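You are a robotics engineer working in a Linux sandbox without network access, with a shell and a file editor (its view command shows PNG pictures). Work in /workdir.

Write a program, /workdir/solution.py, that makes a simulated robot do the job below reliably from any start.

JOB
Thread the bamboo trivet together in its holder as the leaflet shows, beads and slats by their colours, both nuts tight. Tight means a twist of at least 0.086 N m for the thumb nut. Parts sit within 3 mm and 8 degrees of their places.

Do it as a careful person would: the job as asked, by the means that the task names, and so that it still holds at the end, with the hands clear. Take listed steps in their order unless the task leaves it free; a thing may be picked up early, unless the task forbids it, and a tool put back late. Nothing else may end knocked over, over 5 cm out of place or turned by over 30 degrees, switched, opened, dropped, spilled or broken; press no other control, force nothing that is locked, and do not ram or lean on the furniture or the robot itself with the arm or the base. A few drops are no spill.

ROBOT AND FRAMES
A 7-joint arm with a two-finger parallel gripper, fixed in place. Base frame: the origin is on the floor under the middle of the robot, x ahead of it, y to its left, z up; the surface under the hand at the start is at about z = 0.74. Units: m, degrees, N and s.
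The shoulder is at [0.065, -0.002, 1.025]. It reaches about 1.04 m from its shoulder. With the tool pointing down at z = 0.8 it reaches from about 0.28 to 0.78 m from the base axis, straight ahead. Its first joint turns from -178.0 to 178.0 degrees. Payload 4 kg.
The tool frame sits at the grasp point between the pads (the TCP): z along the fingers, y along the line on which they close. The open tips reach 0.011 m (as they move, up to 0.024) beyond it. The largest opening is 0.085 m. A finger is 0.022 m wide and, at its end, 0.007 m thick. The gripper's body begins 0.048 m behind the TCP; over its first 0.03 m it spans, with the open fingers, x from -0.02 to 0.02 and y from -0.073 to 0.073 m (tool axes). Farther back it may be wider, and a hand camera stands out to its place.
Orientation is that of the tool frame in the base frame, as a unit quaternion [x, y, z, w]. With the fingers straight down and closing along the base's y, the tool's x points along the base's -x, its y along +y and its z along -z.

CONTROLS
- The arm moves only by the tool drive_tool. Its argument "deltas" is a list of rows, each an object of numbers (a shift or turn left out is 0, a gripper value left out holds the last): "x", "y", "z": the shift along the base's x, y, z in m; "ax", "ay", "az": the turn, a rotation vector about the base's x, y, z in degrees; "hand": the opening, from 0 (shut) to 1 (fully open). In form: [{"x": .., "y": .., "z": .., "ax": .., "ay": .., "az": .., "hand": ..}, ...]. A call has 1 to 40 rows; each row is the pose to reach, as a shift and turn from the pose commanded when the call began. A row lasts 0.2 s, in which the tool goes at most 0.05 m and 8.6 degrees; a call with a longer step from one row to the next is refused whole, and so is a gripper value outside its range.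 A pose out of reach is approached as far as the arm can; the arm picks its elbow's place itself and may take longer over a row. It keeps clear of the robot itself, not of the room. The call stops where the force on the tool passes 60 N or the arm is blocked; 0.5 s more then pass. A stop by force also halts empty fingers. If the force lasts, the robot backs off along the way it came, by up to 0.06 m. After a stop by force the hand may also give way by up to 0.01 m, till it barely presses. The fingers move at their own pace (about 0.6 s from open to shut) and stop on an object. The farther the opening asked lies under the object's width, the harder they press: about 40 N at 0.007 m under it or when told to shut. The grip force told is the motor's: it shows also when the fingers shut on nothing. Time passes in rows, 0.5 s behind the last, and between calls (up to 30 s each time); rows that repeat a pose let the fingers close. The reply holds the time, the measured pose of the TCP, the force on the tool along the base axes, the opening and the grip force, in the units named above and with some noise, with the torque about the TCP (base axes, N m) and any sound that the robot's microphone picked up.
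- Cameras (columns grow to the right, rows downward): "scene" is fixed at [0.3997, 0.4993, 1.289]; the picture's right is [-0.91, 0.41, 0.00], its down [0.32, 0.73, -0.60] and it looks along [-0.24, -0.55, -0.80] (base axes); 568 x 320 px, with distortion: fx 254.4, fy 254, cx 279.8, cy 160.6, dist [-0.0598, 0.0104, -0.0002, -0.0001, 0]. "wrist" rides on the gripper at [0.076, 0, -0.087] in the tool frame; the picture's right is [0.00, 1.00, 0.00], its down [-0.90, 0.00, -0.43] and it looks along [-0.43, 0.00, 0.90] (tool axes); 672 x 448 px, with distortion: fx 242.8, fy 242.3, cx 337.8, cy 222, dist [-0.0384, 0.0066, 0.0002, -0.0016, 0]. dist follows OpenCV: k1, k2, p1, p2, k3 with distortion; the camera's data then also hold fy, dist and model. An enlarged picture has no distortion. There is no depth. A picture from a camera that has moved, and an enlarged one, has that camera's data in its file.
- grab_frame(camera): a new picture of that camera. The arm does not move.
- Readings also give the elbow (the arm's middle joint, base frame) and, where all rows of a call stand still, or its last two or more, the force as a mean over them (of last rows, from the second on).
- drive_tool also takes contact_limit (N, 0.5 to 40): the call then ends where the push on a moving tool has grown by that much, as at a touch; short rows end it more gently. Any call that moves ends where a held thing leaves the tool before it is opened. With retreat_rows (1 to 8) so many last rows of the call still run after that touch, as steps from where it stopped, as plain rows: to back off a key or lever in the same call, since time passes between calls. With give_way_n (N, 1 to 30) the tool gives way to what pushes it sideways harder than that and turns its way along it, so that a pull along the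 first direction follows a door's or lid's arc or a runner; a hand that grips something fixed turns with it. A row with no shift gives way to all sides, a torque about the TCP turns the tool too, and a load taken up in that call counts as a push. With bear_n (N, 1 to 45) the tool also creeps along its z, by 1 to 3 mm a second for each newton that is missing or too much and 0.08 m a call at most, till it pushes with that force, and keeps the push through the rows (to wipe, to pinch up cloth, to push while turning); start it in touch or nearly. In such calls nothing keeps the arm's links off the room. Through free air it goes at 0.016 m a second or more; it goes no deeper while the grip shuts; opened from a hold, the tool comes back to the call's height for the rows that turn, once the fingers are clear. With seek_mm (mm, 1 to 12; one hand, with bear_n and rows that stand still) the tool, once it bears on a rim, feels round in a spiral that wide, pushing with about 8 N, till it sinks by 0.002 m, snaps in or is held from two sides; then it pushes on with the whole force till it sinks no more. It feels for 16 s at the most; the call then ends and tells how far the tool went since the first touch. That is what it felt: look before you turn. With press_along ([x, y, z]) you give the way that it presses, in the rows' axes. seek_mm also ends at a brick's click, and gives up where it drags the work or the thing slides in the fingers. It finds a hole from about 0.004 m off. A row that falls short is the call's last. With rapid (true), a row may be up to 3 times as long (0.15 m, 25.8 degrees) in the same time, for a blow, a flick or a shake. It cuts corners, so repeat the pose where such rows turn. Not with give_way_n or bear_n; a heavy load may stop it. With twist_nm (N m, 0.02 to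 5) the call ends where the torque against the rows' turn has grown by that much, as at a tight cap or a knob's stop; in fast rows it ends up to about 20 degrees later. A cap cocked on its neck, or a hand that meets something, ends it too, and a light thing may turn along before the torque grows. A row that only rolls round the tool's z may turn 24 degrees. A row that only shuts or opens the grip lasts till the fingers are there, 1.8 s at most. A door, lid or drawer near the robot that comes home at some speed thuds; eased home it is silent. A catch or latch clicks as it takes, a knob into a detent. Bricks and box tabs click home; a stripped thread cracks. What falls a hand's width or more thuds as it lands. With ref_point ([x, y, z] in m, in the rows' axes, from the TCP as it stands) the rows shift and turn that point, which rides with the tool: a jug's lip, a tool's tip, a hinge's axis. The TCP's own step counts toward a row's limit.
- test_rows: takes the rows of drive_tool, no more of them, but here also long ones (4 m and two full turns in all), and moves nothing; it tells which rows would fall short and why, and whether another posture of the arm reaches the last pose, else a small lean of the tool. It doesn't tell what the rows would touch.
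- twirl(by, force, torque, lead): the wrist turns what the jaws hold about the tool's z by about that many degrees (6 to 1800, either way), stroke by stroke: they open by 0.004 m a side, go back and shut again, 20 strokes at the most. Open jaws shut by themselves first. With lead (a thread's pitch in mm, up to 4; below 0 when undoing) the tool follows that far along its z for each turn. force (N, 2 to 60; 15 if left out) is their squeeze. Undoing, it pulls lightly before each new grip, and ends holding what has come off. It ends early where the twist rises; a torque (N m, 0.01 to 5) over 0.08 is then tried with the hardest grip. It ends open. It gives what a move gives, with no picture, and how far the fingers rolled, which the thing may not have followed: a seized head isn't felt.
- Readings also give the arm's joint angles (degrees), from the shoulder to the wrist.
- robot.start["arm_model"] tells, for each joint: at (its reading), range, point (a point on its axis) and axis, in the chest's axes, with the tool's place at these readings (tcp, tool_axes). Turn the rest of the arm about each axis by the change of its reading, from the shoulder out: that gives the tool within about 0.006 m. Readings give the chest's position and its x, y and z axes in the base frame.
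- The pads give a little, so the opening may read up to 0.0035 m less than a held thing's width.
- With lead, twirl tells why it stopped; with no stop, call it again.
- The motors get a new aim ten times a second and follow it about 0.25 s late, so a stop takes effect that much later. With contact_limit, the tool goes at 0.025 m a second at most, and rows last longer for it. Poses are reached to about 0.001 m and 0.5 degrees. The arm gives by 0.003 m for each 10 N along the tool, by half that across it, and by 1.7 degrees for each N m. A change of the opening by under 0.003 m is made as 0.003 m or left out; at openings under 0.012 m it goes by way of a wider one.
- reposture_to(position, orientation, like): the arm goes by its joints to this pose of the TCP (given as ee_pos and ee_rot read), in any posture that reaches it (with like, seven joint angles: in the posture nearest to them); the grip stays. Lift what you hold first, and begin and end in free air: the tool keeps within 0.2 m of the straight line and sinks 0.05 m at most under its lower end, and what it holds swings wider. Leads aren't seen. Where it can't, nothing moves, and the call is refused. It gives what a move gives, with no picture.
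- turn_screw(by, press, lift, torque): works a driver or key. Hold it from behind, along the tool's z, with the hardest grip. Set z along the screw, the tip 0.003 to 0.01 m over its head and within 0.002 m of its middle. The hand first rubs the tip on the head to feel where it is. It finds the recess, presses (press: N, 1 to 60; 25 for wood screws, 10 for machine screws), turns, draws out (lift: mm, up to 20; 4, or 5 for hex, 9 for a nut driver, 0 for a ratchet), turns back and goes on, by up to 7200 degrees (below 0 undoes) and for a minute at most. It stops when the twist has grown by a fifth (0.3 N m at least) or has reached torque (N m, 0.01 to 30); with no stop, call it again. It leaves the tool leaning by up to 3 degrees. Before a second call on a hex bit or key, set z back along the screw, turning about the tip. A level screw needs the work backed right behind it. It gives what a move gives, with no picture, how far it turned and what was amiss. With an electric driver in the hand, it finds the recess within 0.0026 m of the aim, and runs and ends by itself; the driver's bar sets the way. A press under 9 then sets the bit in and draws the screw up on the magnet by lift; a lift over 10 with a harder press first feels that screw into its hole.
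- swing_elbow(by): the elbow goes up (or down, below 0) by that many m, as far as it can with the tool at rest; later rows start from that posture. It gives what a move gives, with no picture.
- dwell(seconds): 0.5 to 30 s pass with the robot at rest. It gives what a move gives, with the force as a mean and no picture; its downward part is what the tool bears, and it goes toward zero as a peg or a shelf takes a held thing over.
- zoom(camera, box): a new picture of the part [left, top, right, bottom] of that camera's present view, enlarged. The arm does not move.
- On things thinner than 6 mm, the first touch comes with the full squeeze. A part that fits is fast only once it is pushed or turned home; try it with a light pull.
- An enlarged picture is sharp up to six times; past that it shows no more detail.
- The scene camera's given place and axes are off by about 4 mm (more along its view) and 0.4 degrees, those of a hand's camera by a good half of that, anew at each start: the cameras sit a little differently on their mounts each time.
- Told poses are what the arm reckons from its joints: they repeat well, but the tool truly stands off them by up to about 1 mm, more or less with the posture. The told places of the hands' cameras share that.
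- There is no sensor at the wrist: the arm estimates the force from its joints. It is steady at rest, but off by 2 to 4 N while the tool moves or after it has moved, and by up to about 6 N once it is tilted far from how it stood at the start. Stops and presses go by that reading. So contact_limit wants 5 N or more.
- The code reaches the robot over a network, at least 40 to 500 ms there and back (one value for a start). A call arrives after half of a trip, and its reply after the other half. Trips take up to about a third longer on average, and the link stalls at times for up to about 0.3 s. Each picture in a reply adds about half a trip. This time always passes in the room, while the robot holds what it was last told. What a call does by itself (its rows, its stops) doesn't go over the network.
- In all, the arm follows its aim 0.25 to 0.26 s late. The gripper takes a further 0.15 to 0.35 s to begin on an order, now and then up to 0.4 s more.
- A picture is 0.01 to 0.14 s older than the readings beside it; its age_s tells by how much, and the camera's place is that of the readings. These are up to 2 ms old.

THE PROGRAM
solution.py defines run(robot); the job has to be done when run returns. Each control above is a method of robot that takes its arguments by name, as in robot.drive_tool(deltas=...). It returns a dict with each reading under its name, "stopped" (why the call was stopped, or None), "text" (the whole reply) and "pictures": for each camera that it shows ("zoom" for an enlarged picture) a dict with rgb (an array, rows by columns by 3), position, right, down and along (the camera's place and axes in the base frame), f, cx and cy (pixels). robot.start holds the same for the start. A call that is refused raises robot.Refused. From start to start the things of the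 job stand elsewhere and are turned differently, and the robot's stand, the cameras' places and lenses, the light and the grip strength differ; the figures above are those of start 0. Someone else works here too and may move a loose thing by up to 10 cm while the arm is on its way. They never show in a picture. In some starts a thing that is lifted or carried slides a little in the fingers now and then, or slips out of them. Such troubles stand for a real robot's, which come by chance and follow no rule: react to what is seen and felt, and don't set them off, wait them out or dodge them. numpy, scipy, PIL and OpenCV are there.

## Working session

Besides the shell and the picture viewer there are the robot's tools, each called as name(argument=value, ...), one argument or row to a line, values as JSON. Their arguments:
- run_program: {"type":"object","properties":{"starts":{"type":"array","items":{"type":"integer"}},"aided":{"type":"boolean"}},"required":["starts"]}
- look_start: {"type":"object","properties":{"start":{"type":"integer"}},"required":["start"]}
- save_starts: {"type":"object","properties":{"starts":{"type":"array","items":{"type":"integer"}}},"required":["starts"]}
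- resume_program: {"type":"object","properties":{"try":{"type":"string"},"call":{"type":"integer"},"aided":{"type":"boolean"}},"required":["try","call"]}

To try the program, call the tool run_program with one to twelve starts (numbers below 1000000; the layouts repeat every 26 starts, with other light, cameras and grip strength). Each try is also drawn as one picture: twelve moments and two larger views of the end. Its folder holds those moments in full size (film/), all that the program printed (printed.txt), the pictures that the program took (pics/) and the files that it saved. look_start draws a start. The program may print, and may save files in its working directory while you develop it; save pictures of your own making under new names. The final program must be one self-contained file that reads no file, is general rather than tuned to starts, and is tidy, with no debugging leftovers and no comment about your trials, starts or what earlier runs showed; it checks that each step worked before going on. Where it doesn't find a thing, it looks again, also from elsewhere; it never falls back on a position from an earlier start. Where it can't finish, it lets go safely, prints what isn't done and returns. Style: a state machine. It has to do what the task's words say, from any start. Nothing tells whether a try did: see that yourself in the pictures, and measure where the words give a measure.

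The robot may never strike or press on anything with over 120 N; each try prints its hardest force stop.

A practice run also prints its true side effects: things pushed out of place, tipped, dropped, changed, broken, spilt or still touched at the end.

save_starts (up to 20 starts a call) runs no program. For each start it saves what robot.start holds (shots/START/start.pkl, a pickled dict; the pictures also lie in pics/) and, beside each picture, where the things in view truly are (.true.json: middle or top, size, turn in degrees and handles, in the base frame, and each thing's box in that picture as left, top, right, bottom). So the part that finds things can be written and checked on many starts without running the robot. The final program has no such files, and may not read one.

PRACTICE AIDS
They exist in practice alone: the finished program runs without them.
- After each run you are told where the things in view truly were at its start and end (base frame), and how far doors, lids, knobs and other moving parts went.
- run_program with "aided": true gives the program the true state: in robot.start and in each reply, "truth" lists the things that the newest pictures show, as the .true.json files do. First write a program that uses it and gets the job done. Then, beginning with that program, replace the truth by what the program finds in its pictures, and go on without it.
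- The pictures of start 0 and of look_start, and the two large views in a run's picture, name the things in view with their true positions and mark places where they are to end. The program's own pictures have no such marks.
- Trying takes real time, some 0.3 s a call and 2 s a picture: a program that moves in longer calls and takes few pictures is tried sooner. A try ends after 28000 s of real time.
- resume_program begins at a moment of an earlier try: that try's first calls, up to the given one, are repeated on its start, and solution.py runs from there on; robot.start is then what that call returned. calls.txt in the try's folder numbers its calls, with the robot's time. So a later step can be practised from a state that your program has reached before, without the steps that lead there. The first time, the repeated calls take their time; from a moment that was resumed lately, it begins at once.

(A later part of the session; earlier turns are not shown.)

View /workdir/dev/a.png

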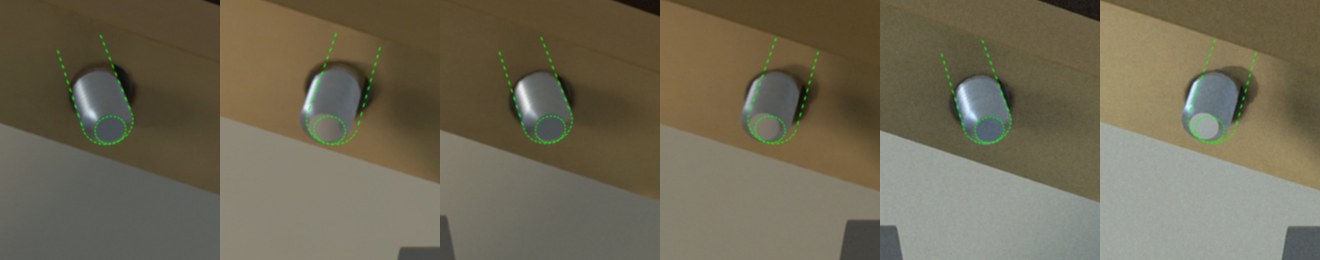

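```bash
cd /workdir/dev; wc -l src/*.py; cat src/a_head.py src/b_outline.py src/c_view.py
```

```text
  154 src/a_head.py
  114 src/b_outline.py
  166 src/c_view.py
  242 src/d_find.py
  192 src/e_arm.py
  193 src/f_plan.py
  481 src/g_job.py
   42 src/z_dev.py
 1584 total
"""Threads the slatted bamboo trivet together in its holder and tightens both thumb nuts.

Everything is found with the wrist camera by fitting the outlines of the known parts to the
pictures. Units are metres, degrees and newtons; poses are given in the robot's base frame.
"""
from contextlib import suppress
from dataclasses import dataclass
from enum import Enum, auto
from itertools import permutations, product

import cv2
import numpy as np
from scipy import ndimage, optimize
from scipy.spatial.transform import Rotation

# ------------------------------------------------------------------------------------ the kit

CREAM, BLACK, DARK, PALE, NUT = "cream bead", "black bead", "dark slat", "pale slat", "thumb nut"
LEAFLET_STEPS = (CREAM, DARK, BLACK, PALE, CREAM, DARK, BLACK, PALE, NUT)

TABLE = 0.740
BOARD_TOP = TABLE + 0.008
FRAME_TOP = TABLE + 0.026          # upper face of the slat that carries the rods
ROD_TIP = TABLE + 0.169
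ROD_SHOULDER = TABLE + 0.156       # the thread ends here in a small step
ROD_OFFSET = 0.055                 # of either rod, and of a slat's holes, from the middle

BEADS, SLATS = (CREAM, BLACK), (DARK, PALE)

# Half sizes in each thing's own frame; a part's z runs along its holes, a nut's to its closed end.
HALF = {**dict.fromkeys(BEADS, np.array([0.007, 0.007, 0.007])),
        **dict.fromkeys(SLATS, np.array([0.079, 0.007, 0.010])),
        NUT: np.array([0.0075, 0.0075, 0.0065])}
BOARD_HALF = np.array([0.115, 0.055, 0.004])
HOLDER_HALF = np.array([0.116, 0.035, 0.006])
LEAFLET_HALF = np.array([0.0, 0.210, 0.152])
LEAFLET_LEAN = 29.0

# Light, red and yellow tones as against the table's.
TONES = {"table": (0.0, 0.0, 0.0), "shade": (-0.35, -0.04, -0.07), "holder": (-0.7, -0.04, -0.1),
         "board": (-0.32, -0.21, -0.14), DARK: (-0.75, 0.18, 0.05), PALE: (-0.2, 0.18, 0.31),
         NUT: (-0.43, 0.17, 0.69)}

X, Y, Z = np.eye(3)
CORNERS = np.array(list(product((1, -1), repeat=3)))


# ----------------------------------------------------------------------------------- geometry

def unit(v):
    return v / np.linalg.norm(v)


def turn(vector):
    """Rotation matrix for a rotation vector in degrees."""
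    return cv2.Rodrigues(np.radians(np.asarray(vector, float)))[0]


def squared(rotation):
    """The nearest rotation that has one of its axes plumb."""
    axis = rotation[:, np.argmax(np.abs(rotation[2]))]
    return Rotation.align_vectors([Z], [axis * np.sign(axis[2])])[0].as_matrix() @ rotation


def heading(v):
    return np.degrees(np.arctan2(v[1], v[0]))


def angle_between(a, b):
    return np.degrees(np.arctan2(np.linalg.norm(np.cross(a, b)), a @ b))


def wrap(angle, period=360.0):
    return (angle + period / 2) % period - period / 2


def at_height(p, z):
    return np.array([p[0], p[1], z])


def gap(a, b):
    """Level distance between two points."""
    return np.hypot(a[0] - b[0], a[1] - b[1])


@dataclass(eq=False)
class Pose:
    p: np.ndarray
    r: np.ndarray

    def place(self, points):
        return np.asarray(points) @ self.r.T + self.p

    def local(self, points):
        return (np.asarray(points) - self.p) @ self.r

    def __matmul__(self, other):
        return Pose(self.place(other.p), self.r @ other.r)

    def inverse(self):
        return Pose(-self.p @ self.r, self.r.T)

    def shifted(self, by):
        return Pose(self.p + by, self.r)


def turned_by(a, b):
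    """The angle between the attitudes of two poses."""
    return np.degrees(np.arccos(np.clip((np.trace(a.r.T @ b.r) - 1) / 2, -1, 1)))


def level(p, yaw=0.0):
    return Pose(np.array(p, float), turn(yaw * Z))


@dataclass(eq=False)
class Box:
    pose: Pose
    half: np.ndarray

    def distance(self, points):
        beyond = np.abs(self.pose.local(points)) - self.half
        return np.linalg.norm(np.maximum(beyond, 0), axis=-1) + np.minimum(beyond.max(axis=-1), 0)

    def corners(self, margin=0.0):
        return self.pose.place(CORNERS * (np.asarray(self.half) + margin))

    def spine(self):
        return self.pose.place(np.outer(np.linspace(-1, 1, 9), self.half * X))


@dataclass(eq=False)
class Part:
    kind: str
    pose: Pose
    score: float = 1.0

    @property
    def box(self):
        return Box(self.pose, HALF[self.kind])

    def width(self, direction):
        """Its size along that one of its axes which is nearest to the direction."""
        return 2 * HALF[self.kind][np.argmax(np.abs(direction @ self.pose.r))]

    @property
    def turns_needed(self):
        """How many quarter turns in the hand it takes till the part stands as it is threaded."""
        up = self.pose.r[2]
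        if self.kind in SLATS:
            return (1, 2, 0)[np.argmax(np.abs(up))]
        return 1 if abs(up[2]) < 0.7 else 2 * int(self.kind == NUT and up[2] < 0)


# ----------------------------------------------------------------------------------- outlines
# An outline function takes the eye's place in the thing's own frame and returns the edges that
# show from there, as an array of short segments (count x 2 ends x 3).

def stroke(a, b, count):
    ends = np.linspace(np.asarray(a, float), np.asarray(b, float), count + 1)
    return np.stack([ends[:-1], ends[1:]], axis=1)


def ring(radius, z, x=0.0, count=40):
    angles = np.linspace(0, 2 * np.pi, count + 1)
    radius = radius / np.cos(np.pi / count)
    ends = np.column_stack([x + radius * np.cos(angles), radius * np.sin(angles), np.full(count + 1, z)])
    return np.stack([ends[:-1], ends[1:]], axis=1)


def faces_eye(rim, eye):
    middle = rim.mean(axis=1)[:, :2]
    return np.sum((eye[:2] - middle) * middle, axis=1) > 0


def flanks(eye, radius, low, high, count=8):
    """The two lines that bound an upright cylinder's wall."""
    distance = np.hypot(eye[0], eye[1])
    if distance <= 1.5 * radius:
        return []
    angles = np.arctan2(eye[1], eye[0]) + np.array([1, -1]) * np.arccos(radius / distance)
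    return [stroke((x, y, low), (x, y, high), count)
            for x, y in zip(radius * np.cos(angles), radius * np.sin(angles))]


def cylinder_edges(eye, radius, half, top_rings=(), bottom_rings=(), rounding=0.00015):
    edges = flanks(eye, radius, -0.9 * half, 0.9 * half)
    rim_radius = radius - rounding * bool(edges)
    for side, rings in ((1, top_rings), (-1, bottom_rings)):
        rim = ring(rim_radius, side * (half - rounding))
        if side * eye[2] > half:
            edges += [rim] + [ring(r, side * (half - depth), count=24) for r, depth in rings]
        else:
            edges.append(rim[faces_eye(rim, eye)])
    return np.concatenate(edges)


def box_edges(eye, half, centre=(0.0, 0.0, 0.0), spacing=0.003):
    half, eye = np.asarray(half), eye - centre
    edges = [np.zeros((0, 2, 3))]
    for along, (a, b) in enumerate(((1, 2), (0, 2), (0, 1))):
        for sa, sb in product((1, -1), repeat=2):
            if sa * eye[a] > half[a] or sb * eye[b] > half[b]:
                ends = np.zeros((2, 3))
                ends[:, a], ends[:, b], ends[:, along] = sa, sb, (-1, 1)
                edges.append(stroke(*(ends * half + centre), max(6, int(2 * half[along] / spacing))))
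    return np.concatenate(edges)


def bead_outline(eye):
    mouth = ((0.0030, 0.001),)
    return cylinder_edges(eye, 0.007, 0.007, mouth, mouth)


def nut_outline(eye):
    return cylinder_edges(eye, 0.0073, 0.00675)


def slat_outline(eye):
    face = 0.010 * np.sign(eye[2])
    holes = [ring(0.0033, face, x, 20) for x in (ROD_OFFSET, -ROD_OFFSET) if abs(eye[2]) > 0.010]
    return np.concatenate([box_edges(eye, (0.079, 0.007, 0.010))] + holes)


def board_outline(eye):
    return box_edges(eye, BOARD_HALF, spacing=0.006)


def rods_outline(eye):
    """Both rods as they stand on the frame."""
    feet = np.outer((1, -1), ROD_OFFSET * X)
    return np.concatenate([line + foot for foot in feet for line in flanks(eye - foot, 0.0025, 0.005, 0.13, 30)])


def frame_top_outline(_eye):
    return box_edges(Z, HALF[PALE] * (1, 1, 0))


def frame_outline(eye):
    return np.concatenate([frame_top_outline(eye), rods_outline(eye)])


def leaflet_outline(eye):
    return box_edges(eye, LEAFLET_HALF, spacing=0.01)


def rod_outline(eye):
    """A rod's end, with the origin in the middle of its flat tip."""
    collar = ring(0.0025, -0.0018, count=32)
    hidden = faces_eye(collar, eye) & (np.hypot(eye[0], eye[1]) > 0.3 * eye[2])
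    return np.concatenate([ring(0.0015, 0.0, count=24), collar[~hidden]]
                          + flanks(eye, 0.0025, -0.022, -0.002, 10))


def pads_outline(_eye):
    """The edges of the fully opened finger pads that the wrist camera sees, in the tool frame."""
    near, far, tip, rear = 0.0115, -0.0105, 0.0071, -0.0272
    edges = []
    for inner, strip, outer in np.outer((1, -1), (0.04255, 0.04404, 0.04904)):
        edges += 3 * [stroke((near, strip, tip), (near, outer, tip), 8)]
        edges += [stroke((near, strip, rear), (near, outer, rear), 8)]
        edges += [stroke((x, y, rear), (x, y, tip - 0.003), 20) for x, y in ((near, outer), (near, strip), (far, inner))]
    return np.concatenate(edges)


OUTLINE = {CREAM: bead_outline, BLACK: bead_outline, NUT: nut_outline, DARK: slat_outline, PALE: slat_outline}


# ----------------------------------------------------------------------------------- pictures

def blur(image, sigma):
    return cv2.GaussianBlur(image, (0, 0), sigma)


def pick(image, pixels, outside=0.0):
    """Interpolated values of an image at a list or a grid of (column, row) places."""
    grid = np.ascontiguousarray(pixels if pixels.ndim == 3 else pixels[None], np.float32)
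    values = cv2.remap(image, grid, None, cv2.INTER_LINEAR, borderValue=(outside,) * 4)
    return values if pixels.ndim == 3 else values[0]


def slopes(tone, sigma):
    """The three entries of the colour structure tensor."""
    smooth = blur(tone, sigma)
    gx, gy = (cv2.Sobel(smooth, cv2.CV_32F, dx, 1 - dx, scale=1 / 8) for dx in (1, 0))
    return (gx * gx).sum(axis=2), (gy * gy).sum(axis=2), (gx * gy).sum(axis=2)


class View:
    """A picture without distortion, with the pose of its camera (x right, y down, z ahead)."""

    TO_TONE = np.array([[1 / 3, 1 / 3, 1 / 3], [1, -1, 0], [0, 1, -1]], np.float32)

    def __init__(self, rgb, camera, f, centre):
        self.rgb, self.camera, self.f, self.centre = rgb, camera, f, np.array(centre, float)
        self.size = np.array(rgb.shape[1::-1])
        self.tone = np.log(rgb.astype(np.float32) + 20) @ self.TO_TONE.T   # light, red, yellow
        self.tone -= np.median(self.tone[::4, ::4], axis=(0, 1))
        self._fields = {}

    def project(self, points):
        q = self.camera.local(points)
        return self.f * q[..., :2] / np.maximum(q[..., 2:], 1e-3) + self.centre

    def ray(self, pixel):
        return self.camera.r @ unit(np.append((np.asarray(pixel) - self.centre) / self.f, 1.0))

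    def on_plane(self, pixel, point, normal=Z):
        ray = self.ray(pixel)
        return self.camera.p + ray * ((point - self.camera.p) @ normal) / (ray @ normal)

    def holds(self, pixels, margin=2):
        return np.all((pixels >= margin) & (pixels <= self.size - 1 - margin), axis=-1)

    def shows(self, point, radius=0.0):
        return bool(self.holds(self.project(point), 2 + radius / self.pixel_size(point)))

    def pixel_size(self, point):
        return max(self.camera.local(point)[2], 1e-3) / self.f

    def blurs(self, point):
        """A coarse and a fine smoothing, in pixels, that suit edges at this point."""
        fine = max(1.0, 0.00018 / self.pixel_size(point))
        return 2 * fine, fine

    def tones(self, points):
        pixels = self.project(points)
        pixels = pixels[self.holds(pixels)]
        return pick(self.tone, pixels) if len(pixels) else np.zeros((0, 3))

    def uncovered(self, boxes, margin):
        """An image that is 0 where one of the boxes shows and 1 elsewhere."""
        mask = np.ones(self.rgb.shape[:2], np.float32)
        for box in boxes:
            hull = cv2.convexHull(np.clip(self.project(box.corners(margin)), -2e4, 2e4).astype(np.int32))
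            cv2.fillConvexPoly(mask, hull, 0)
        return mask

    def field(self, sigma):
        """Edge directions as doubled angles, about one long on clear edges whatever their contrast."""
        if sigma not in self._fields:
            xx, yy, xy = slopes(self.tone, sigma)
            energy = xx + yy
            norm = 0.5 * energy + blur(energy, 2.0 * sigma) + 3.0 * np.percentile(energy[::3, ::3], 40) + 1e-9
            self._fields[sigma] = np.dstack([(xx - yy) / norm, 2 * xy / norm]).astype(np.float32)
        return self._fields[sigma]

    def trace(self, segments):
        """Middles, doubled normal directions and lengths of segments in this picture."""
        ends = self.project(segments)
        dx, dy = (ends[:, 1] - ends[:, 0]).T
        square = dx * dx + dy * dy + 1e-9
        return ends.mean(axis=1), np.column_stack([dy * dy - dx * dx, -2 * dx * dy]) / square[:, None], square ** 0.5

    def support(self, segments, sigma):
        """How much of the segments' length lies on edges, and how much of it is in view."""
        middles, directions, lengths = self.trace(segments)
        lengths = lengths * self.holds(middles)
        return lengths @ np.sum(pick(self.field(sigma), middles) * directions, axis=1), lengths.sum()


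def closure(outline, pose, view):
    """How well the weaker half of the outline lies on edges: about 1 if wholly, 0 if not at all."""
    middles, directions, lengths = view.trace(pose.place(outline(pose.local(view.camera.p))))
    agreement = np.minimum(np.sum(pick(view.field(view.blurs(pose.p)[1]), middles) * directions, axis=1), 1)
    sectors = (np.arctan2(*(middles - view.project(pose.p)).T) // (np.pi / 4) % 8).astype(int)
    return np.sort(np.bincount(sectors, lengths * agreement, 8) / (np.bincount(sectors, lengths, 8) + 1e-9))[:4].mean()


def slide(outline, pose, view, reach, sigma=1.5, normal=Z):
    """Tries every shift within reach across the normal; returns the best score and pose."""
    middles, directions, lengths = view.trace(pose.place(outline(pose.local(view.camera.p))))
    origin = view.project(pose.p)
    steps = int(np.ceil(reach / view.pixel_size(pose.p)))
    cells = np.round(middles).astype(int)
    low, span = cells.min(axis=0), np.ptp(cells, axis=0) + 1
    stencil = np.zeros((span[1], span[0], 2), np.float32)
    np.add.at(stencil, tuple((cells - low).T[::-1]), directions * (lengths / lengths.sum())[:, None])
    shift = np.float32([[1, 0, steps - low[0]], [0, 1, steps - low[1]]])
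    window = cv2.warpAffine(view.field(sigma), shift, tuple(map(int, span + 2 * steps)), flags=cv2.INTER_NEAREST)
    _, score, _, best = cv2.minMaxLoc(cv2.matchTemplate(window, stencil, cv2.TM_CCORR))
    return score, Pose(view.on_plane(origin + best - steps, pose.p, normal), pose.r)


def share_on_edges(pose, edges, views, sigma):
    """The share of an outline, given for each of the pictures, that lies on their edges."""
    on_edges, in_view = np.sum([v.support(pose.place(e), sigma) for v, e in zip(views, edges)], axis=0)
    return on_edges / max(in_view, 1.0)


def fit(outline, pose, views, shifts=(X, Y), turns=(), sigmas=(2.5, 1.2)):
    """Refines a pose along and about the given axes; returns the score and the pose."""
    shifts, turns = np.reshape(shifts, (-1, 3)), np.reshape(turns, (-1, 3))
    count = len(shifts) + len(turns)
    for sigma in sigmas:
        edges = [outline(pose.local(v.camera.p)) for v in views]

        def moved(q, start=pose):
            return Pose(start.p + 0.001 * q[:len(shifts)] @ shifts, turn(q[len(shifts):] @ turns) @ start.r)

        def pixels(q):
            return np.concatenate([v.project(moved(q).place(e[:, 0])) for v, e in zip(views, edges)])

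        def misfit(q):
            return -share_on_edges(moved(q * scale), edges, views, sigma)

        rest = pixels(np.zeros(count))
        scale = np.array([sigma / max(np.linalg.norm(pixels(q) - rest, axis=1).mean(), 0.1) for q in np.eye(count)])
        simplex = np.vstack([np.zeros(count), 0.8 * np.eye(count)])
        best = optimize.minimize(misfit, simplex[0], method="Nelder-Mead",
                                 options={"initial_simplex": simplex, "xatol": 0.04, "fatol": 1e-3})
        pose = moved(best.x * scale)
    return -best.fun, pose


def fit_lengthwise(outline, pose, views, shifts=(X, Y), turns=(Z,)):
    """Refines the pose of a long thing whose sides fit already, trying every shift along them."""
    edges = [outline(pose.local(view.camera.p)) for view in views]
    options = (pose.shifted(by * pose.r[:, 0]) for by in np.linspace(-0.05, 0.05, 161))
    best = max(options, key=lambda option: share_on_edges(option, edges, views, 2.5))
    return max((fit(outline, guess, views, shifts, turns) for guess in (pose, best)), key=score_of)


def search(outline, guesses, views, reach, shifts=(X, Y), turns=(), sigmas=None, keep=2, normal=Z):
    """Slides every guess over the first picture and refines the best ones; returns a score and a pose."""
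    sigmas = sigmas or views[0].blurs(guesses[0].p)
    rough = sorted((slide(outline, guess, views[0], reach, sigmas[0], normal) for guess in guesses), key=score_of)
    return max((fit(outline, pose, views, shifts, turns, sigmas) for _, pose in rough[-keep:]), key=score_of)


def score_of(result):
    return result[0]
```

```bash
cd /workdir/dev; cat src/d_find.py src/e_arm.py
```

```text
# ----------------------------------------------------------------------------- finding things

class TopView:
    """The table from above, pieced together from several pictures and sorted by colour."""

    CELL = 0.002

    def __init__(self, views, tall_things):
        x, y = np.meshgrid(np.arange(0.24, 1.04, self.CELL), np.arange(-0.84, 0.56, self.CELL))
        self.points = np.dstack([x, y, np.full_like(x, TABLE + 0.018)])
        tone, nearest = np.zeros(self.points.shape, np.float32), np.full(x.shape, np.inf)
        for view in views:
            pixels = view.project(self.points)
            distance = np.linalg.norm(self.points - view.camera.p, axis=2)
            better = (distance < nearest) & (pick(view.uncovered(tall_things, 0.006), pixels) > 0.99)
            tone[better], nearest[better] = pick(view.tone, pixels)[better], distance[better]
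        tone = blur(tone, 0.7)
        self.colours = np.argmin([np.linalg.norm((tone - t) * (0.25, 1.5, 1.0), axis=2) for t in TONES.values()], axis=0)

    def mask(self, name):
        return (self.colours == list(TONES).index(name)).astype(np.float32)

    def share(self, name, points):
        return pick(self.mask(name), (points - self.points[0, 0])[:, :2] / self.CELL).mean()

    def bars(self, name, half, count):
        """Poses of the rectangles of this half size that are filled best with a colour."""
        mask = self.mask(name)
        reach = int(np.hypot(*half[:2]) / self.CELL) + 1
        around = self.points[:2 * reach + 1, :2 * reach + 1] - self.points[reach, reach]
        yaws = np.arange(0, 180, 4)
        stamps = [np.float32(Box(level((0, 0, 0), yaw), half).distance(around) <= 0) for yaw in yaws]
        for _ in range(count):
            peaks = [cv2.minMaxLoc(cv2.filter2D(mask, -1, stamp / stamp.sum()))[1::2] for stamp in stamps]
            (filled, (column, row)), yaw = max(zip(peaks, yaws))
            if filled < 0.45:
                return
            pose = level(self.points[row, column], yaw)
            mask[Box(pose, half).distance(self.points) < 0.006] = 0
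            yield pose


def showing(views, box):
    return [view for view in views if view.holds(view.project(box.corners())).any()]


def find_leaflet(view):
    leaning = Pose(turn(LEAFLET_LEAN * Y) @ Z * LEAFLET_HALF[2], turn(LEAFLET_LEAN * Y))
    guesses = [level((x, y, TABLE), yaw) @ leaning
               for x, y, yaw in product((0.74, 0.79, 0.84), np.arange(0.05, 0.55, 0.05), range(-12, 13, 6))]
    score, pose = search(leaflet_outline, guesses, [view], 0.03, turns=[Z], sigmas=(4.0, 2.0, 1.2), keep=8)
    return pose if score > 0.5 else None


def find_board(top, views, bench):
    for guess in top.bars("board", BOARD_HALF, 3):
        if bench.covers(guess.p):
            guess.p[2] = TABLE + BOARD_HALF[2]
            seen = showing(views, Box(guess, BOARD_HALF))
            rough = fit(board_outline, guess, seen, turns=[Z], sigmas=(6, 2.5))[1]
            return fit_lengthwise(board_outline, rough, seen)[1]
    return None


def find_frame(top, views):
    """The upper face of the pale slat that is set in the holder and bears the rods, with x pointing left."""
    beside = np.array(list(product(np.linspace(-0.07, 0.07, 15), (-0.022, -0.015, 0.015, 0.022), [0])))
    found = [(0.75, None)]
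    for guess in top.bars(PALE, HALF[PALE], 6):
        in_holder = top.share("holder", guess.place(beside)) + 0.5 * top.share("shade", guess.place(beside))
        guess = level(at_height(guess.p, FRAME_TOP), heading(guess.r[:, 0]) % 180)
        seen = showing(views, Box(guess, HALF[PALE]))
        rough = fit(frame_top_outline, guess, seen, turns=[Z], sigmas=(4, 2.5, 1.2))[1]
        pose = fit_lengthwise(frame_outline, rough, seen)[1]
        found.append((0.5 * in_holder + fit(rods_outline, pose, seen)[0], pose))
        dbg('frame?', in_holder, found[-1][0])  #D
    return max(found, key=score_of)[1]


def find_slats(top, views, bench):
    found = []
    for kind in SLATS:
        for guess in top.bars(kind, HALF[kind], 4):
            if bench.covers(guess.p):
                seen = showing(views, Box(guess, HALF[kind]))
                postures = [bench.rest(kind, guess.p, guess.r @ turn(roll * X)) for roll in (0, 90)]
                rough = [fit(slat_outline, pose, seen, turns=[Z], sigmas=(4, 2.5))[1] for pose in postures]
                score, pose = max((fit_lengthwise(slat_outline, pose, seen) for pose in rough), key=score_of)
                if score > 0.3:
                    found.append(Part(kind, pose, score))
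    return found


def standing_slats(views, bench):
    """The slats that were stood on end to be turned, as far as they still show there."""
    return [part for part in bench.parts if part.kind in SLATS and part.turns_needed == 1
            and any(slide(slat_outline, part.pose, view, 0.005)[0] > 0.4 for view in showing(views, part.box))]


def spots(view, boxes):
    """Places outside the boxes where edges of all directions meet within a bead's width."""
    size = 0.005 / view.pixel_size(view.on_plane(view.size / 2, TABLE * Z))
    xx, yy, xy = (blur(entry, size) for entry in slopes(view.tone, size / 5))
    weaker = size * np.sqrt(np.maximum((xx + yy) / 2 - np.hypot((xx - yy) / 2, xy), 0))
    peaks = (weaker == ndimage.maximum_filter(weaker, int(2 * size))) & (weaker > 0.035)
    rows, columns = np.nonzero(peaks * view.uncovered(boxes, 0.003))
    return [view.on_plane(pixel, (TABLE + 0.011) * Z) for pixel in zip(columns, rows)]


def small_kind(view, p):
    """Tells beads and nuts apart by their colour as against their surroundings."""
    own = np.median(view.tones(p + ring(0.005, 0.004).mean(axis=1)), axis=0)
    around = np.median(view.tones(p + ring(0.016, 0.0).mean(axis=1)), axis=0)
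    if own[2] - around[2] > 0.38:
        return NUT
    return BLACK if own[0] - around[0] < -0.33 else CREAM


def identify(view, place, bench):
    """The bead or nut, upright or lying, that fits the picture best near a place."""
    def postures(kind):
        for surface in bench.surfaces(place):
            p = view.on_plane(view.project(place), (surface + HALF[kind][2]) * Z)
            lying = [Pose(at_height(p, surface + HALF[kind][0]), turn(yaw * Z) @ turn(90 * Y))
                     for yaw in range(0, 180, 10)]
            for guesses, turns in (([level(p)], []), (lying, [Z])):
                pose = search(OUTLINE[kind], guesses, [view], 0.008, turns=turns)[1]
                yield closure(OUTLINE[kind], pose, view) - 40 * bench.conflict(pose.p, surface), pose

    score, best = max(postures(CREAM), key=score_of)
    if not view.shows(best.p, 0.009):
        return None
    kind = small_kind(view, best.p)
    if kind == NUT:
        score, best = max(postures(NUT), key=score_of)
    return Part(kind, best, score)


def find_small_parts(views, bench, boxes):
    sightings = [identify(view, place, bench) for view in views for place in spots(view, boxes)
                 if bench.covers(place) and view.shows(place, 0.008)]
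    found = []
    for part in sorted(filter(None, sightings), key=lambda part: -part.score):
        if part.score > 0.33 and all(box.distance(part.pose.p) > 0.004 for box in boxes + [f.box for f in found]):
            found.append(part)
    return found


def bareness(view, middle, half):
    """How well both edges of a rod show over a stretch with about this middle and half length."""
    across, sigma = unit(np.cross(middle - view.camera.p, Z)), view.blurs(middle)[1]
    lines = flanks(view.camera.p - middle, 0.0025, -half, half)
    sums = np.array([[view.support(line + middle + shift * across, sigma) for line in lines]
                     for shift in np.linspace(-0.004, 0.004, 55)])
    return np.max(np.min(sums[..., 0] / np.maximum(sums[..., 1], 1), axis=1))


def rods_covered(kind, expected, view):
    """Whether the rods are hidden where a part in this pose would be."""
    return all(bareness(view, expected.place(side * ROD_OFFSET * X), HALF[kind][2] - 0.002) < 0.27
               for side in ((1, -1) if kind in SLATS else (0,)))


def shows_on_rods(kind, expected, view):
    """Whether a part's outline shows near this pose, and it hides the rods."""
    pose = search(OUTLINE[kind], [expected], [view], 0.005)[1]
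    dbg('seat', closure(OUTLINE[kind], pose, view), max(bareness(view, expected.place(side * ROD_OFFSET * X), HALF[kind][2] - 0.002) for side in ((1, -1) if kind in SLATS else (0,))), gap(pose.p, expected.p) * 1000)  #D
    return (closure(OUTLINE[kind], pose, view) > {PALE: 0.5, NUT: 0.38}.get(kind, 0.28)
            and gap(pose.p, expected.p) < 0.007 and rods_covered(kind, expected, view))


def with_closed_end(nut, view):
    """The nut's pose with z toward its closed end, judged by the end that faces the camera."""
    side = np.sign(nut.local(view.camera.p)[2])
    middle, face = (np.median(view.tones(nut.place(ring(r, side * HALF[NUT][2]).mean(axis=1)))[:, 0])
                    for r in (0.0018, 0.0042))

    def mouth(_eye):
        return ring(0.0028, side * HALF[NUT][2], count=24)

    is_open = middle < face - 0.15 and slide(mouth, nut, view, 0.001, view.blurs(nut.p)[0])[0] > 0.4
    return nut if is_open == (side < 0) else Pose(nut.p, nut.r @ turn(180 * X))


class Bench:
    """What is known of the table and the things on it."""

    def __init__(self):
        self.leaflet = self.board = self.frame = None
        self.parts = []
        self.stack_top = FRAME_TOP

    def covers(self, p):
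        """Whether a place belongs to this workplace, which lies around the holder."""
        ahead, left = (p - self.frame.p)[:2]
        return -0.34 < ahead and p[0] < 1.01 and -0.48 < left < 0.70

    def conflict(self, p, surface):
        """How far a small part on this surface would stand within the board, or out over its edge."""
        outside = Box(self.board, BOARD_HALF + Z).distance(p)
        return max(0.0, 0.006 - outside if surface == TABLE else outside - 0.001)

    def surfaces(self, p):
        """The heights on which a part at about this place may rest."""
        return [surface for surface in (TABLE, BOARD_TOP) if self.conflict(p, surface) < 0.01]

    def rest(self, kind, p, rotation):
        """The pose of a part that rests at this place, turned so."""
        return Pose(at_height(p, self.surfaces(p)[0] + HALF[kind][np.argmax(np.abs(rotation[2]))]), rotation)

    def leaflet_boxes(self):
        back = unit(at_height(self.leaflet.r[:, 0], 0))
        prop = Box(level(at_height(self.leaflet.p + 0.06 * back, TABLE + 0.06), heading(back)), (0.06, 0.21, 0.06))
        return [Box(self.leaflet, LEAFLET_HALF), prop]

    def holder_boxes(self):
        def standing(p, half, top):
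            return Box(Pose(at_height(p, (TABLE + top) / 2), self.frame.r), (*half[:2], (top - TABLE) / 2))

        rods = [standing(self.frame.place(side * ROD_OFFSET * X), (0.003, 0.003), ROD_TIP) for side in (1, -1)]
        return rods + [standing(self.frame.p, HOLDER_HALF, TABLE + 0.012),
                       standing(self.frame.p, (0.092, 0.020), FRAME_TOP),
                       standing(self.frame.p, HALF[PALE], self.stack_top)]

    def board_boxes(self):
        pegs = product(np.linspace(-0.09, 0.09, 5), (-0.025, 0.025), [0.007])
        return [Box(self.board, BOARD_HALF)] + [Box(level(self.board.place(p)), (0.0015, 0.0015, 0.003)) for p in pegs]

    def borders(self):
        """The walls to the right and behind, and the neighbour's things to the left."""
        y = self.frame.p[1]
        return [Box(level((0.6, y - 0.59, 1.2)), (1.0, 0.1, 0.6)), Box(level((1.13, y, 1.2)), (0.1, 2.0, 0.6)),
                Box(level((0.6, y + 1.01, TABLE)), (0.4, 0.3, 0.12))]

    def large_boxes(self):
        return self.leaflet_boxes() + self.holder_boxes() + [part.box for part in self.parts if part.kind in SLATS]

    def obstacles(self, apart_from=None):
        loose = [part.box for part in self.parts if part is not apart_from]
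        return loose + self.holder_boxes() + self.board_boxes() + self.leaflet_boxes() + self.borders()


# ------------------------------------------------------------------------------------ the arm

FULL_OPENING = 0.085
FINGERTIP = 0.024                  # beyond the TCP, with the fingers nearly shut
PAD_HALF = 0.011
TRAVEL_HEIGHT = ROD_TIP + 0.085
SWING_HEIGHT = ROD_TIP + 0.13      # for moves by the joints, in which the hand may sink


class Mishap(Exception):
    """A step did not go as planned."""


def attitude(yaw, tilt=0.0, roll=0.0):
    """The hand pointing down with its camera toward yaw; a tilt above 0 brings the camera on top."""
    return turn(yaw * Z) @ turn(roll * X) @ turn(-tilt * Y) @ turn(180 * X)


def attitude_angles(rotation):
    yaw, roll, pitch = Rotation.from_matrix(rotation @ turn(180 * X)).as_euler("ZXY", degrees=True)
    return np.array([yaw, -pitch, roll])


def camera_pose(picture):
    axes = np.column_stack([picture["right"], picture["down"], picture["along"]])
    return Pose(np.array(picture["position"]), Rotation.from_matrix(axes).as_matrix())


class Arm:
    """Moves the hand through absolute poses and takes pictures with its camera."""

    UPPER_ARM, FOREARM, HAND = 0.4208, 0.3143, 0.3095

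    def __init__(self, robot):
        self.robot, self.reply = robot, robot.start
        self.aim = self.pose
        self.lens = robot.start["pictures"]["wrist"]
        self.mount = self.pose.inverse() @ camera_pose(self.lens)
        self.mount_error = level((0, 0, 0))
        joints = robot.start["arm_model"]["point"]
        self.shoulder = at_height(joints[0], joints[1][2]) + robot.start["chest position"]

    @property
    def pose(self):
        return Pose(np.array(self.reply["ee_pos"]), Rotation.from_quat(self.reply["ee_rot"]).as_matrix())

    @property
    def holding(self):
        return self.reply["grip_force"] > 5 and 0.008 < self.reply["grip_width"] < 0.025

    def call(self, control, **arguments):
        self.reply = {**self.reply, **getattr(self.robot, control)(**arguments)}
        return self.reply

    def bearing(self, p):
        return heading(p - self.shoulder)

    def wrist(self, tool):
        return tool.p - self.HAND * tool.r[:, 2] - self.shoulder

    def reaches(self, tool):
        wrist = self.wrist(tool)
        span = np.linalg.norm(wrist)
        if not 0.285 < span < 0.718 or np.hypot(*wrist[:2]) < 0.2:
            return False
        bend = np.arccos((span ** 2 + self.UPPER_ARM ** 2 - self.FOREARM ** 2) / (2 * span * self.UPPER_ARM))
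        elbow = turn(np.degrees(bend) * unit(np.cross(wrist, Z))) @ wrist * self.UPPER_ARM / span
        twist = wrap(attitude_angles(tool.r)[0] - heading(wrist))
        return angle_between(wrist - elbow, tool.r[:, 2]) < 110 and abs(twist) < 150

    def within_reach(self, tool):
        """The nearest pose at the same height and in the same attitude that the arm reaches."""
        outward = unit(at_height(self.wrist(tool), 0))
        options = (tool.shifted(outward * by) for by in sorted(np.arange(-25, 13) / 100, key=abs))
        return next(filter(self.reaches, options), tool)

    def above(self, tool, height=TRAVEL_HEIGHT):
        return self.within_reach(Pose(at_height(tool.p, max(tool.p[2], height)), tool.r))

    def crossing(self, goal, height, step=0.035):
        """The poses that lead from over the present place to over the goal, nowhere below this height."""
        start = self.above(self.aim, height)
        return [start] + [self.within_reach(pose) for pose in self.path(start, self.above(goal, height), step)]

    def path(self, start, goal, step):
        """Poses along a straight line, turning the way that keeps the last joint within its range."""
        ends = np.array([attitude_angles(pose.r) for pose in (start, goal)])
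        bearings = np.array([heading(self.wrist(pose)) for pose in (start, goal)])
        short_way = wrap(ends[1, 0] - ends[0, 0])
        ends[:, 0] = ends[0, 0] + (0, short_way) if abs(short_way) < 40 else bearings + wrap(ends[:, 0] - bearings)
        count = int(max(np.linalg.norm(goal.p - start.p) / step, np.linalg.norm(ends[1] - ends[0]) / 7.0)) + 1
        return [Pose(p, attitude(*angles))
                for p, angles in zip(np.linspace(start.p, goal.p, count + 1), np.linspace(*ends, count + 1))][1:]

    def move(self, *goals, step=0.04, opening=None, limit=None):
        """Goes through the goals. With a force limit, returns whether a touch ended the move."""
        poses = [pose for start, goal in zip((self.aim,) + goals, goals) for pose in self.path(start, goal, step)]
        hand = {} if opening is None else {"hand": opening / FULL_OPENING}
        guard = {} if limit is None else {"contact_limit": limit}
        for first in range(0, len(poses), 24):
            chunk = poses[first:first + 24]
            rows = [{**self.row(pose), **hand} for pose in chunk + chunk[-1:]]
            stopped = self.call("drive_tool", deltas=rows, **guard)["stopped"]
            if stopped:
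                self.aim = self.pose
                if limit is None:
                    raise Mishap(stopped)
                return True
            self.aim = chunk[-1]
            if not self.is_at(self.aim):
                break
        self.follow(0.35)
        return False

    def row(self, pose):
        rotation = Rotation.from_matrix(pose.r @ self.aim.r.T).as_rotvec(degrees=True)
        return dict(zip(("x", "y", "z", "ax", "ay", "az"), map(float, (*(pose.p - self.aim.p), *rotation))))

    def follow(self, share):
        """Draws the reckoned aim toward the measured pose, so that no offset builds up between them."""
        error = np.array(list(self.row(self.pose).values()))
        if np.linalg.norm(error[:3]) > 0.004 or np.linalg.norm(error[3:]) > 2:
            share = 1.0
        self.aim = Pose(self.aim.p + share * error[:3], turn(share * error[3:]) @ self.aim.r)

    def is_at(self, tool):
        return np.linalg.norm(self.pose.p - tool.p) < 0.004 and turned_by(self.pose, tool) < 2.6

    def reposture(self, tool):
        """Goes to a pose in free air by the joints, with the elbow up, if there is such a way."""
        bearing = heading(self.wrist(tool))
        like = [bearing, 20, 0, 90, 0, 60, wrap(attitude_angles(tool.r)[0] - bearing)]
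        with suppress(self.robot.Refused):
            self.call("reposture_to", position=tool.p.tolist(), like=list(map(float, like)),
                      orientation=Rotation.from_matrix(tool.r).as_quat().tolist())
            self.aim = tool if self.is_at(tool) else self.pose

    def rise(self, height=TRAVEL_HEIGHT):
        if self.aim.p[2] < height - 0.005:
            self.move(self.above(self.aim, height))

    def is_cramped(self):
        """Whether the posture wants mending; while the hand is low, that is put off as long as may be."""
        limits = (82, 75, 160, 168) if self.aim.p[2] < TRAVEL_HEIGHT - 0.01 else (82, 40, 110, 160)
        return np.any(np.abs(self.reply["joint angles"])[[1, 2, 4, 6]] > limits)

    def go(self, goal, opening=None, height=TRAVEL_HEIGHT):
        """Goes to the goal by way of this height, and into a better posture if that is needed."""
        self.rise(height)
        if not self.is_cramped():
            self.move(*self.crossing(goal, height), opening=opening)
        if self.is_cramped() or not self.is_at(self.above(goal, height)):
            self.rise(SWING_HEIGHT)
            self.reposture(self.aim)
            self.move(*self.crossing(goal, SWING_HEIGHT), opening=opening)
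            if not self.is_at(self.above(goal, SWING_HEIGHT)):
                self.reposture(self.above(goal, SWING_HEIGHT))
            if not self.is_at(self.above(goal, SWING_HEIGHT)):
                raise Mishap("the arm fell short of its goal")
        if not self.is_at(goal):
            self.move(goal)

    def open_to(self, opening):
        self.call("drive_tool", deltas=[{"hand": opening / FULL_OPENING}] * 3)

    def shut(self):
        self.open_to(0.0)

    def zoom(self, box):
        picture = self.call("zoom", camera="wrist", box=[int(round(edge)) for edge in box])["pictures"]["zoom"]
        return View(np.asarray(picture["rgb"]), camera_pose(picture) @ self.mount_error,
                    picture["f"], (picture["cx"], picture["cy"]))

    def look(self, point, radius):
        """An enlarged picture that takes in a ball round the point."""
        q = (self.pose @ self.mount @ self.mount_error).local(point)
        offset = q[:2] / q[2]
        square, (k1, k2) = offset @ offset, self.lens["dist"][:2]
        middle = self.lens["f"] * offset * (1 + k1 * square + k2 * square ** 2) + (self.lens["cx"], self.lens["cy"])
        size = np.array(self.lens["rgb"].shape[1::-1])
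        half = size * np.clip(self.lens["f"] * radius / q[2] / size[1], 1 / 12, 1 / 2.1)
        middle = np.clip(middle, half, size - half)
        return self.zoom((*(middle - half), *(middle + half)))

    def wide_look(self):
        picture = self.call("grab_frame", camera="wrist")["pictures"]["wrist"]
        f, fy, cx, cy = (self.lens[key] for key in ("f", "fy", "cx", "cy"))
        lens, ideal = (np.array([[f, 0, cx], [0, down, cy], [0, 0, 1]]) for down in (fy, f))
        rgb = cv2.undistort(np.asarray(picture["rgb"]), lens, np.array(self.lens["dist"]), None, ideal)
        return View(rgb, camera_pose(picture) @ self.mount_error, f, (cx, cy))
```

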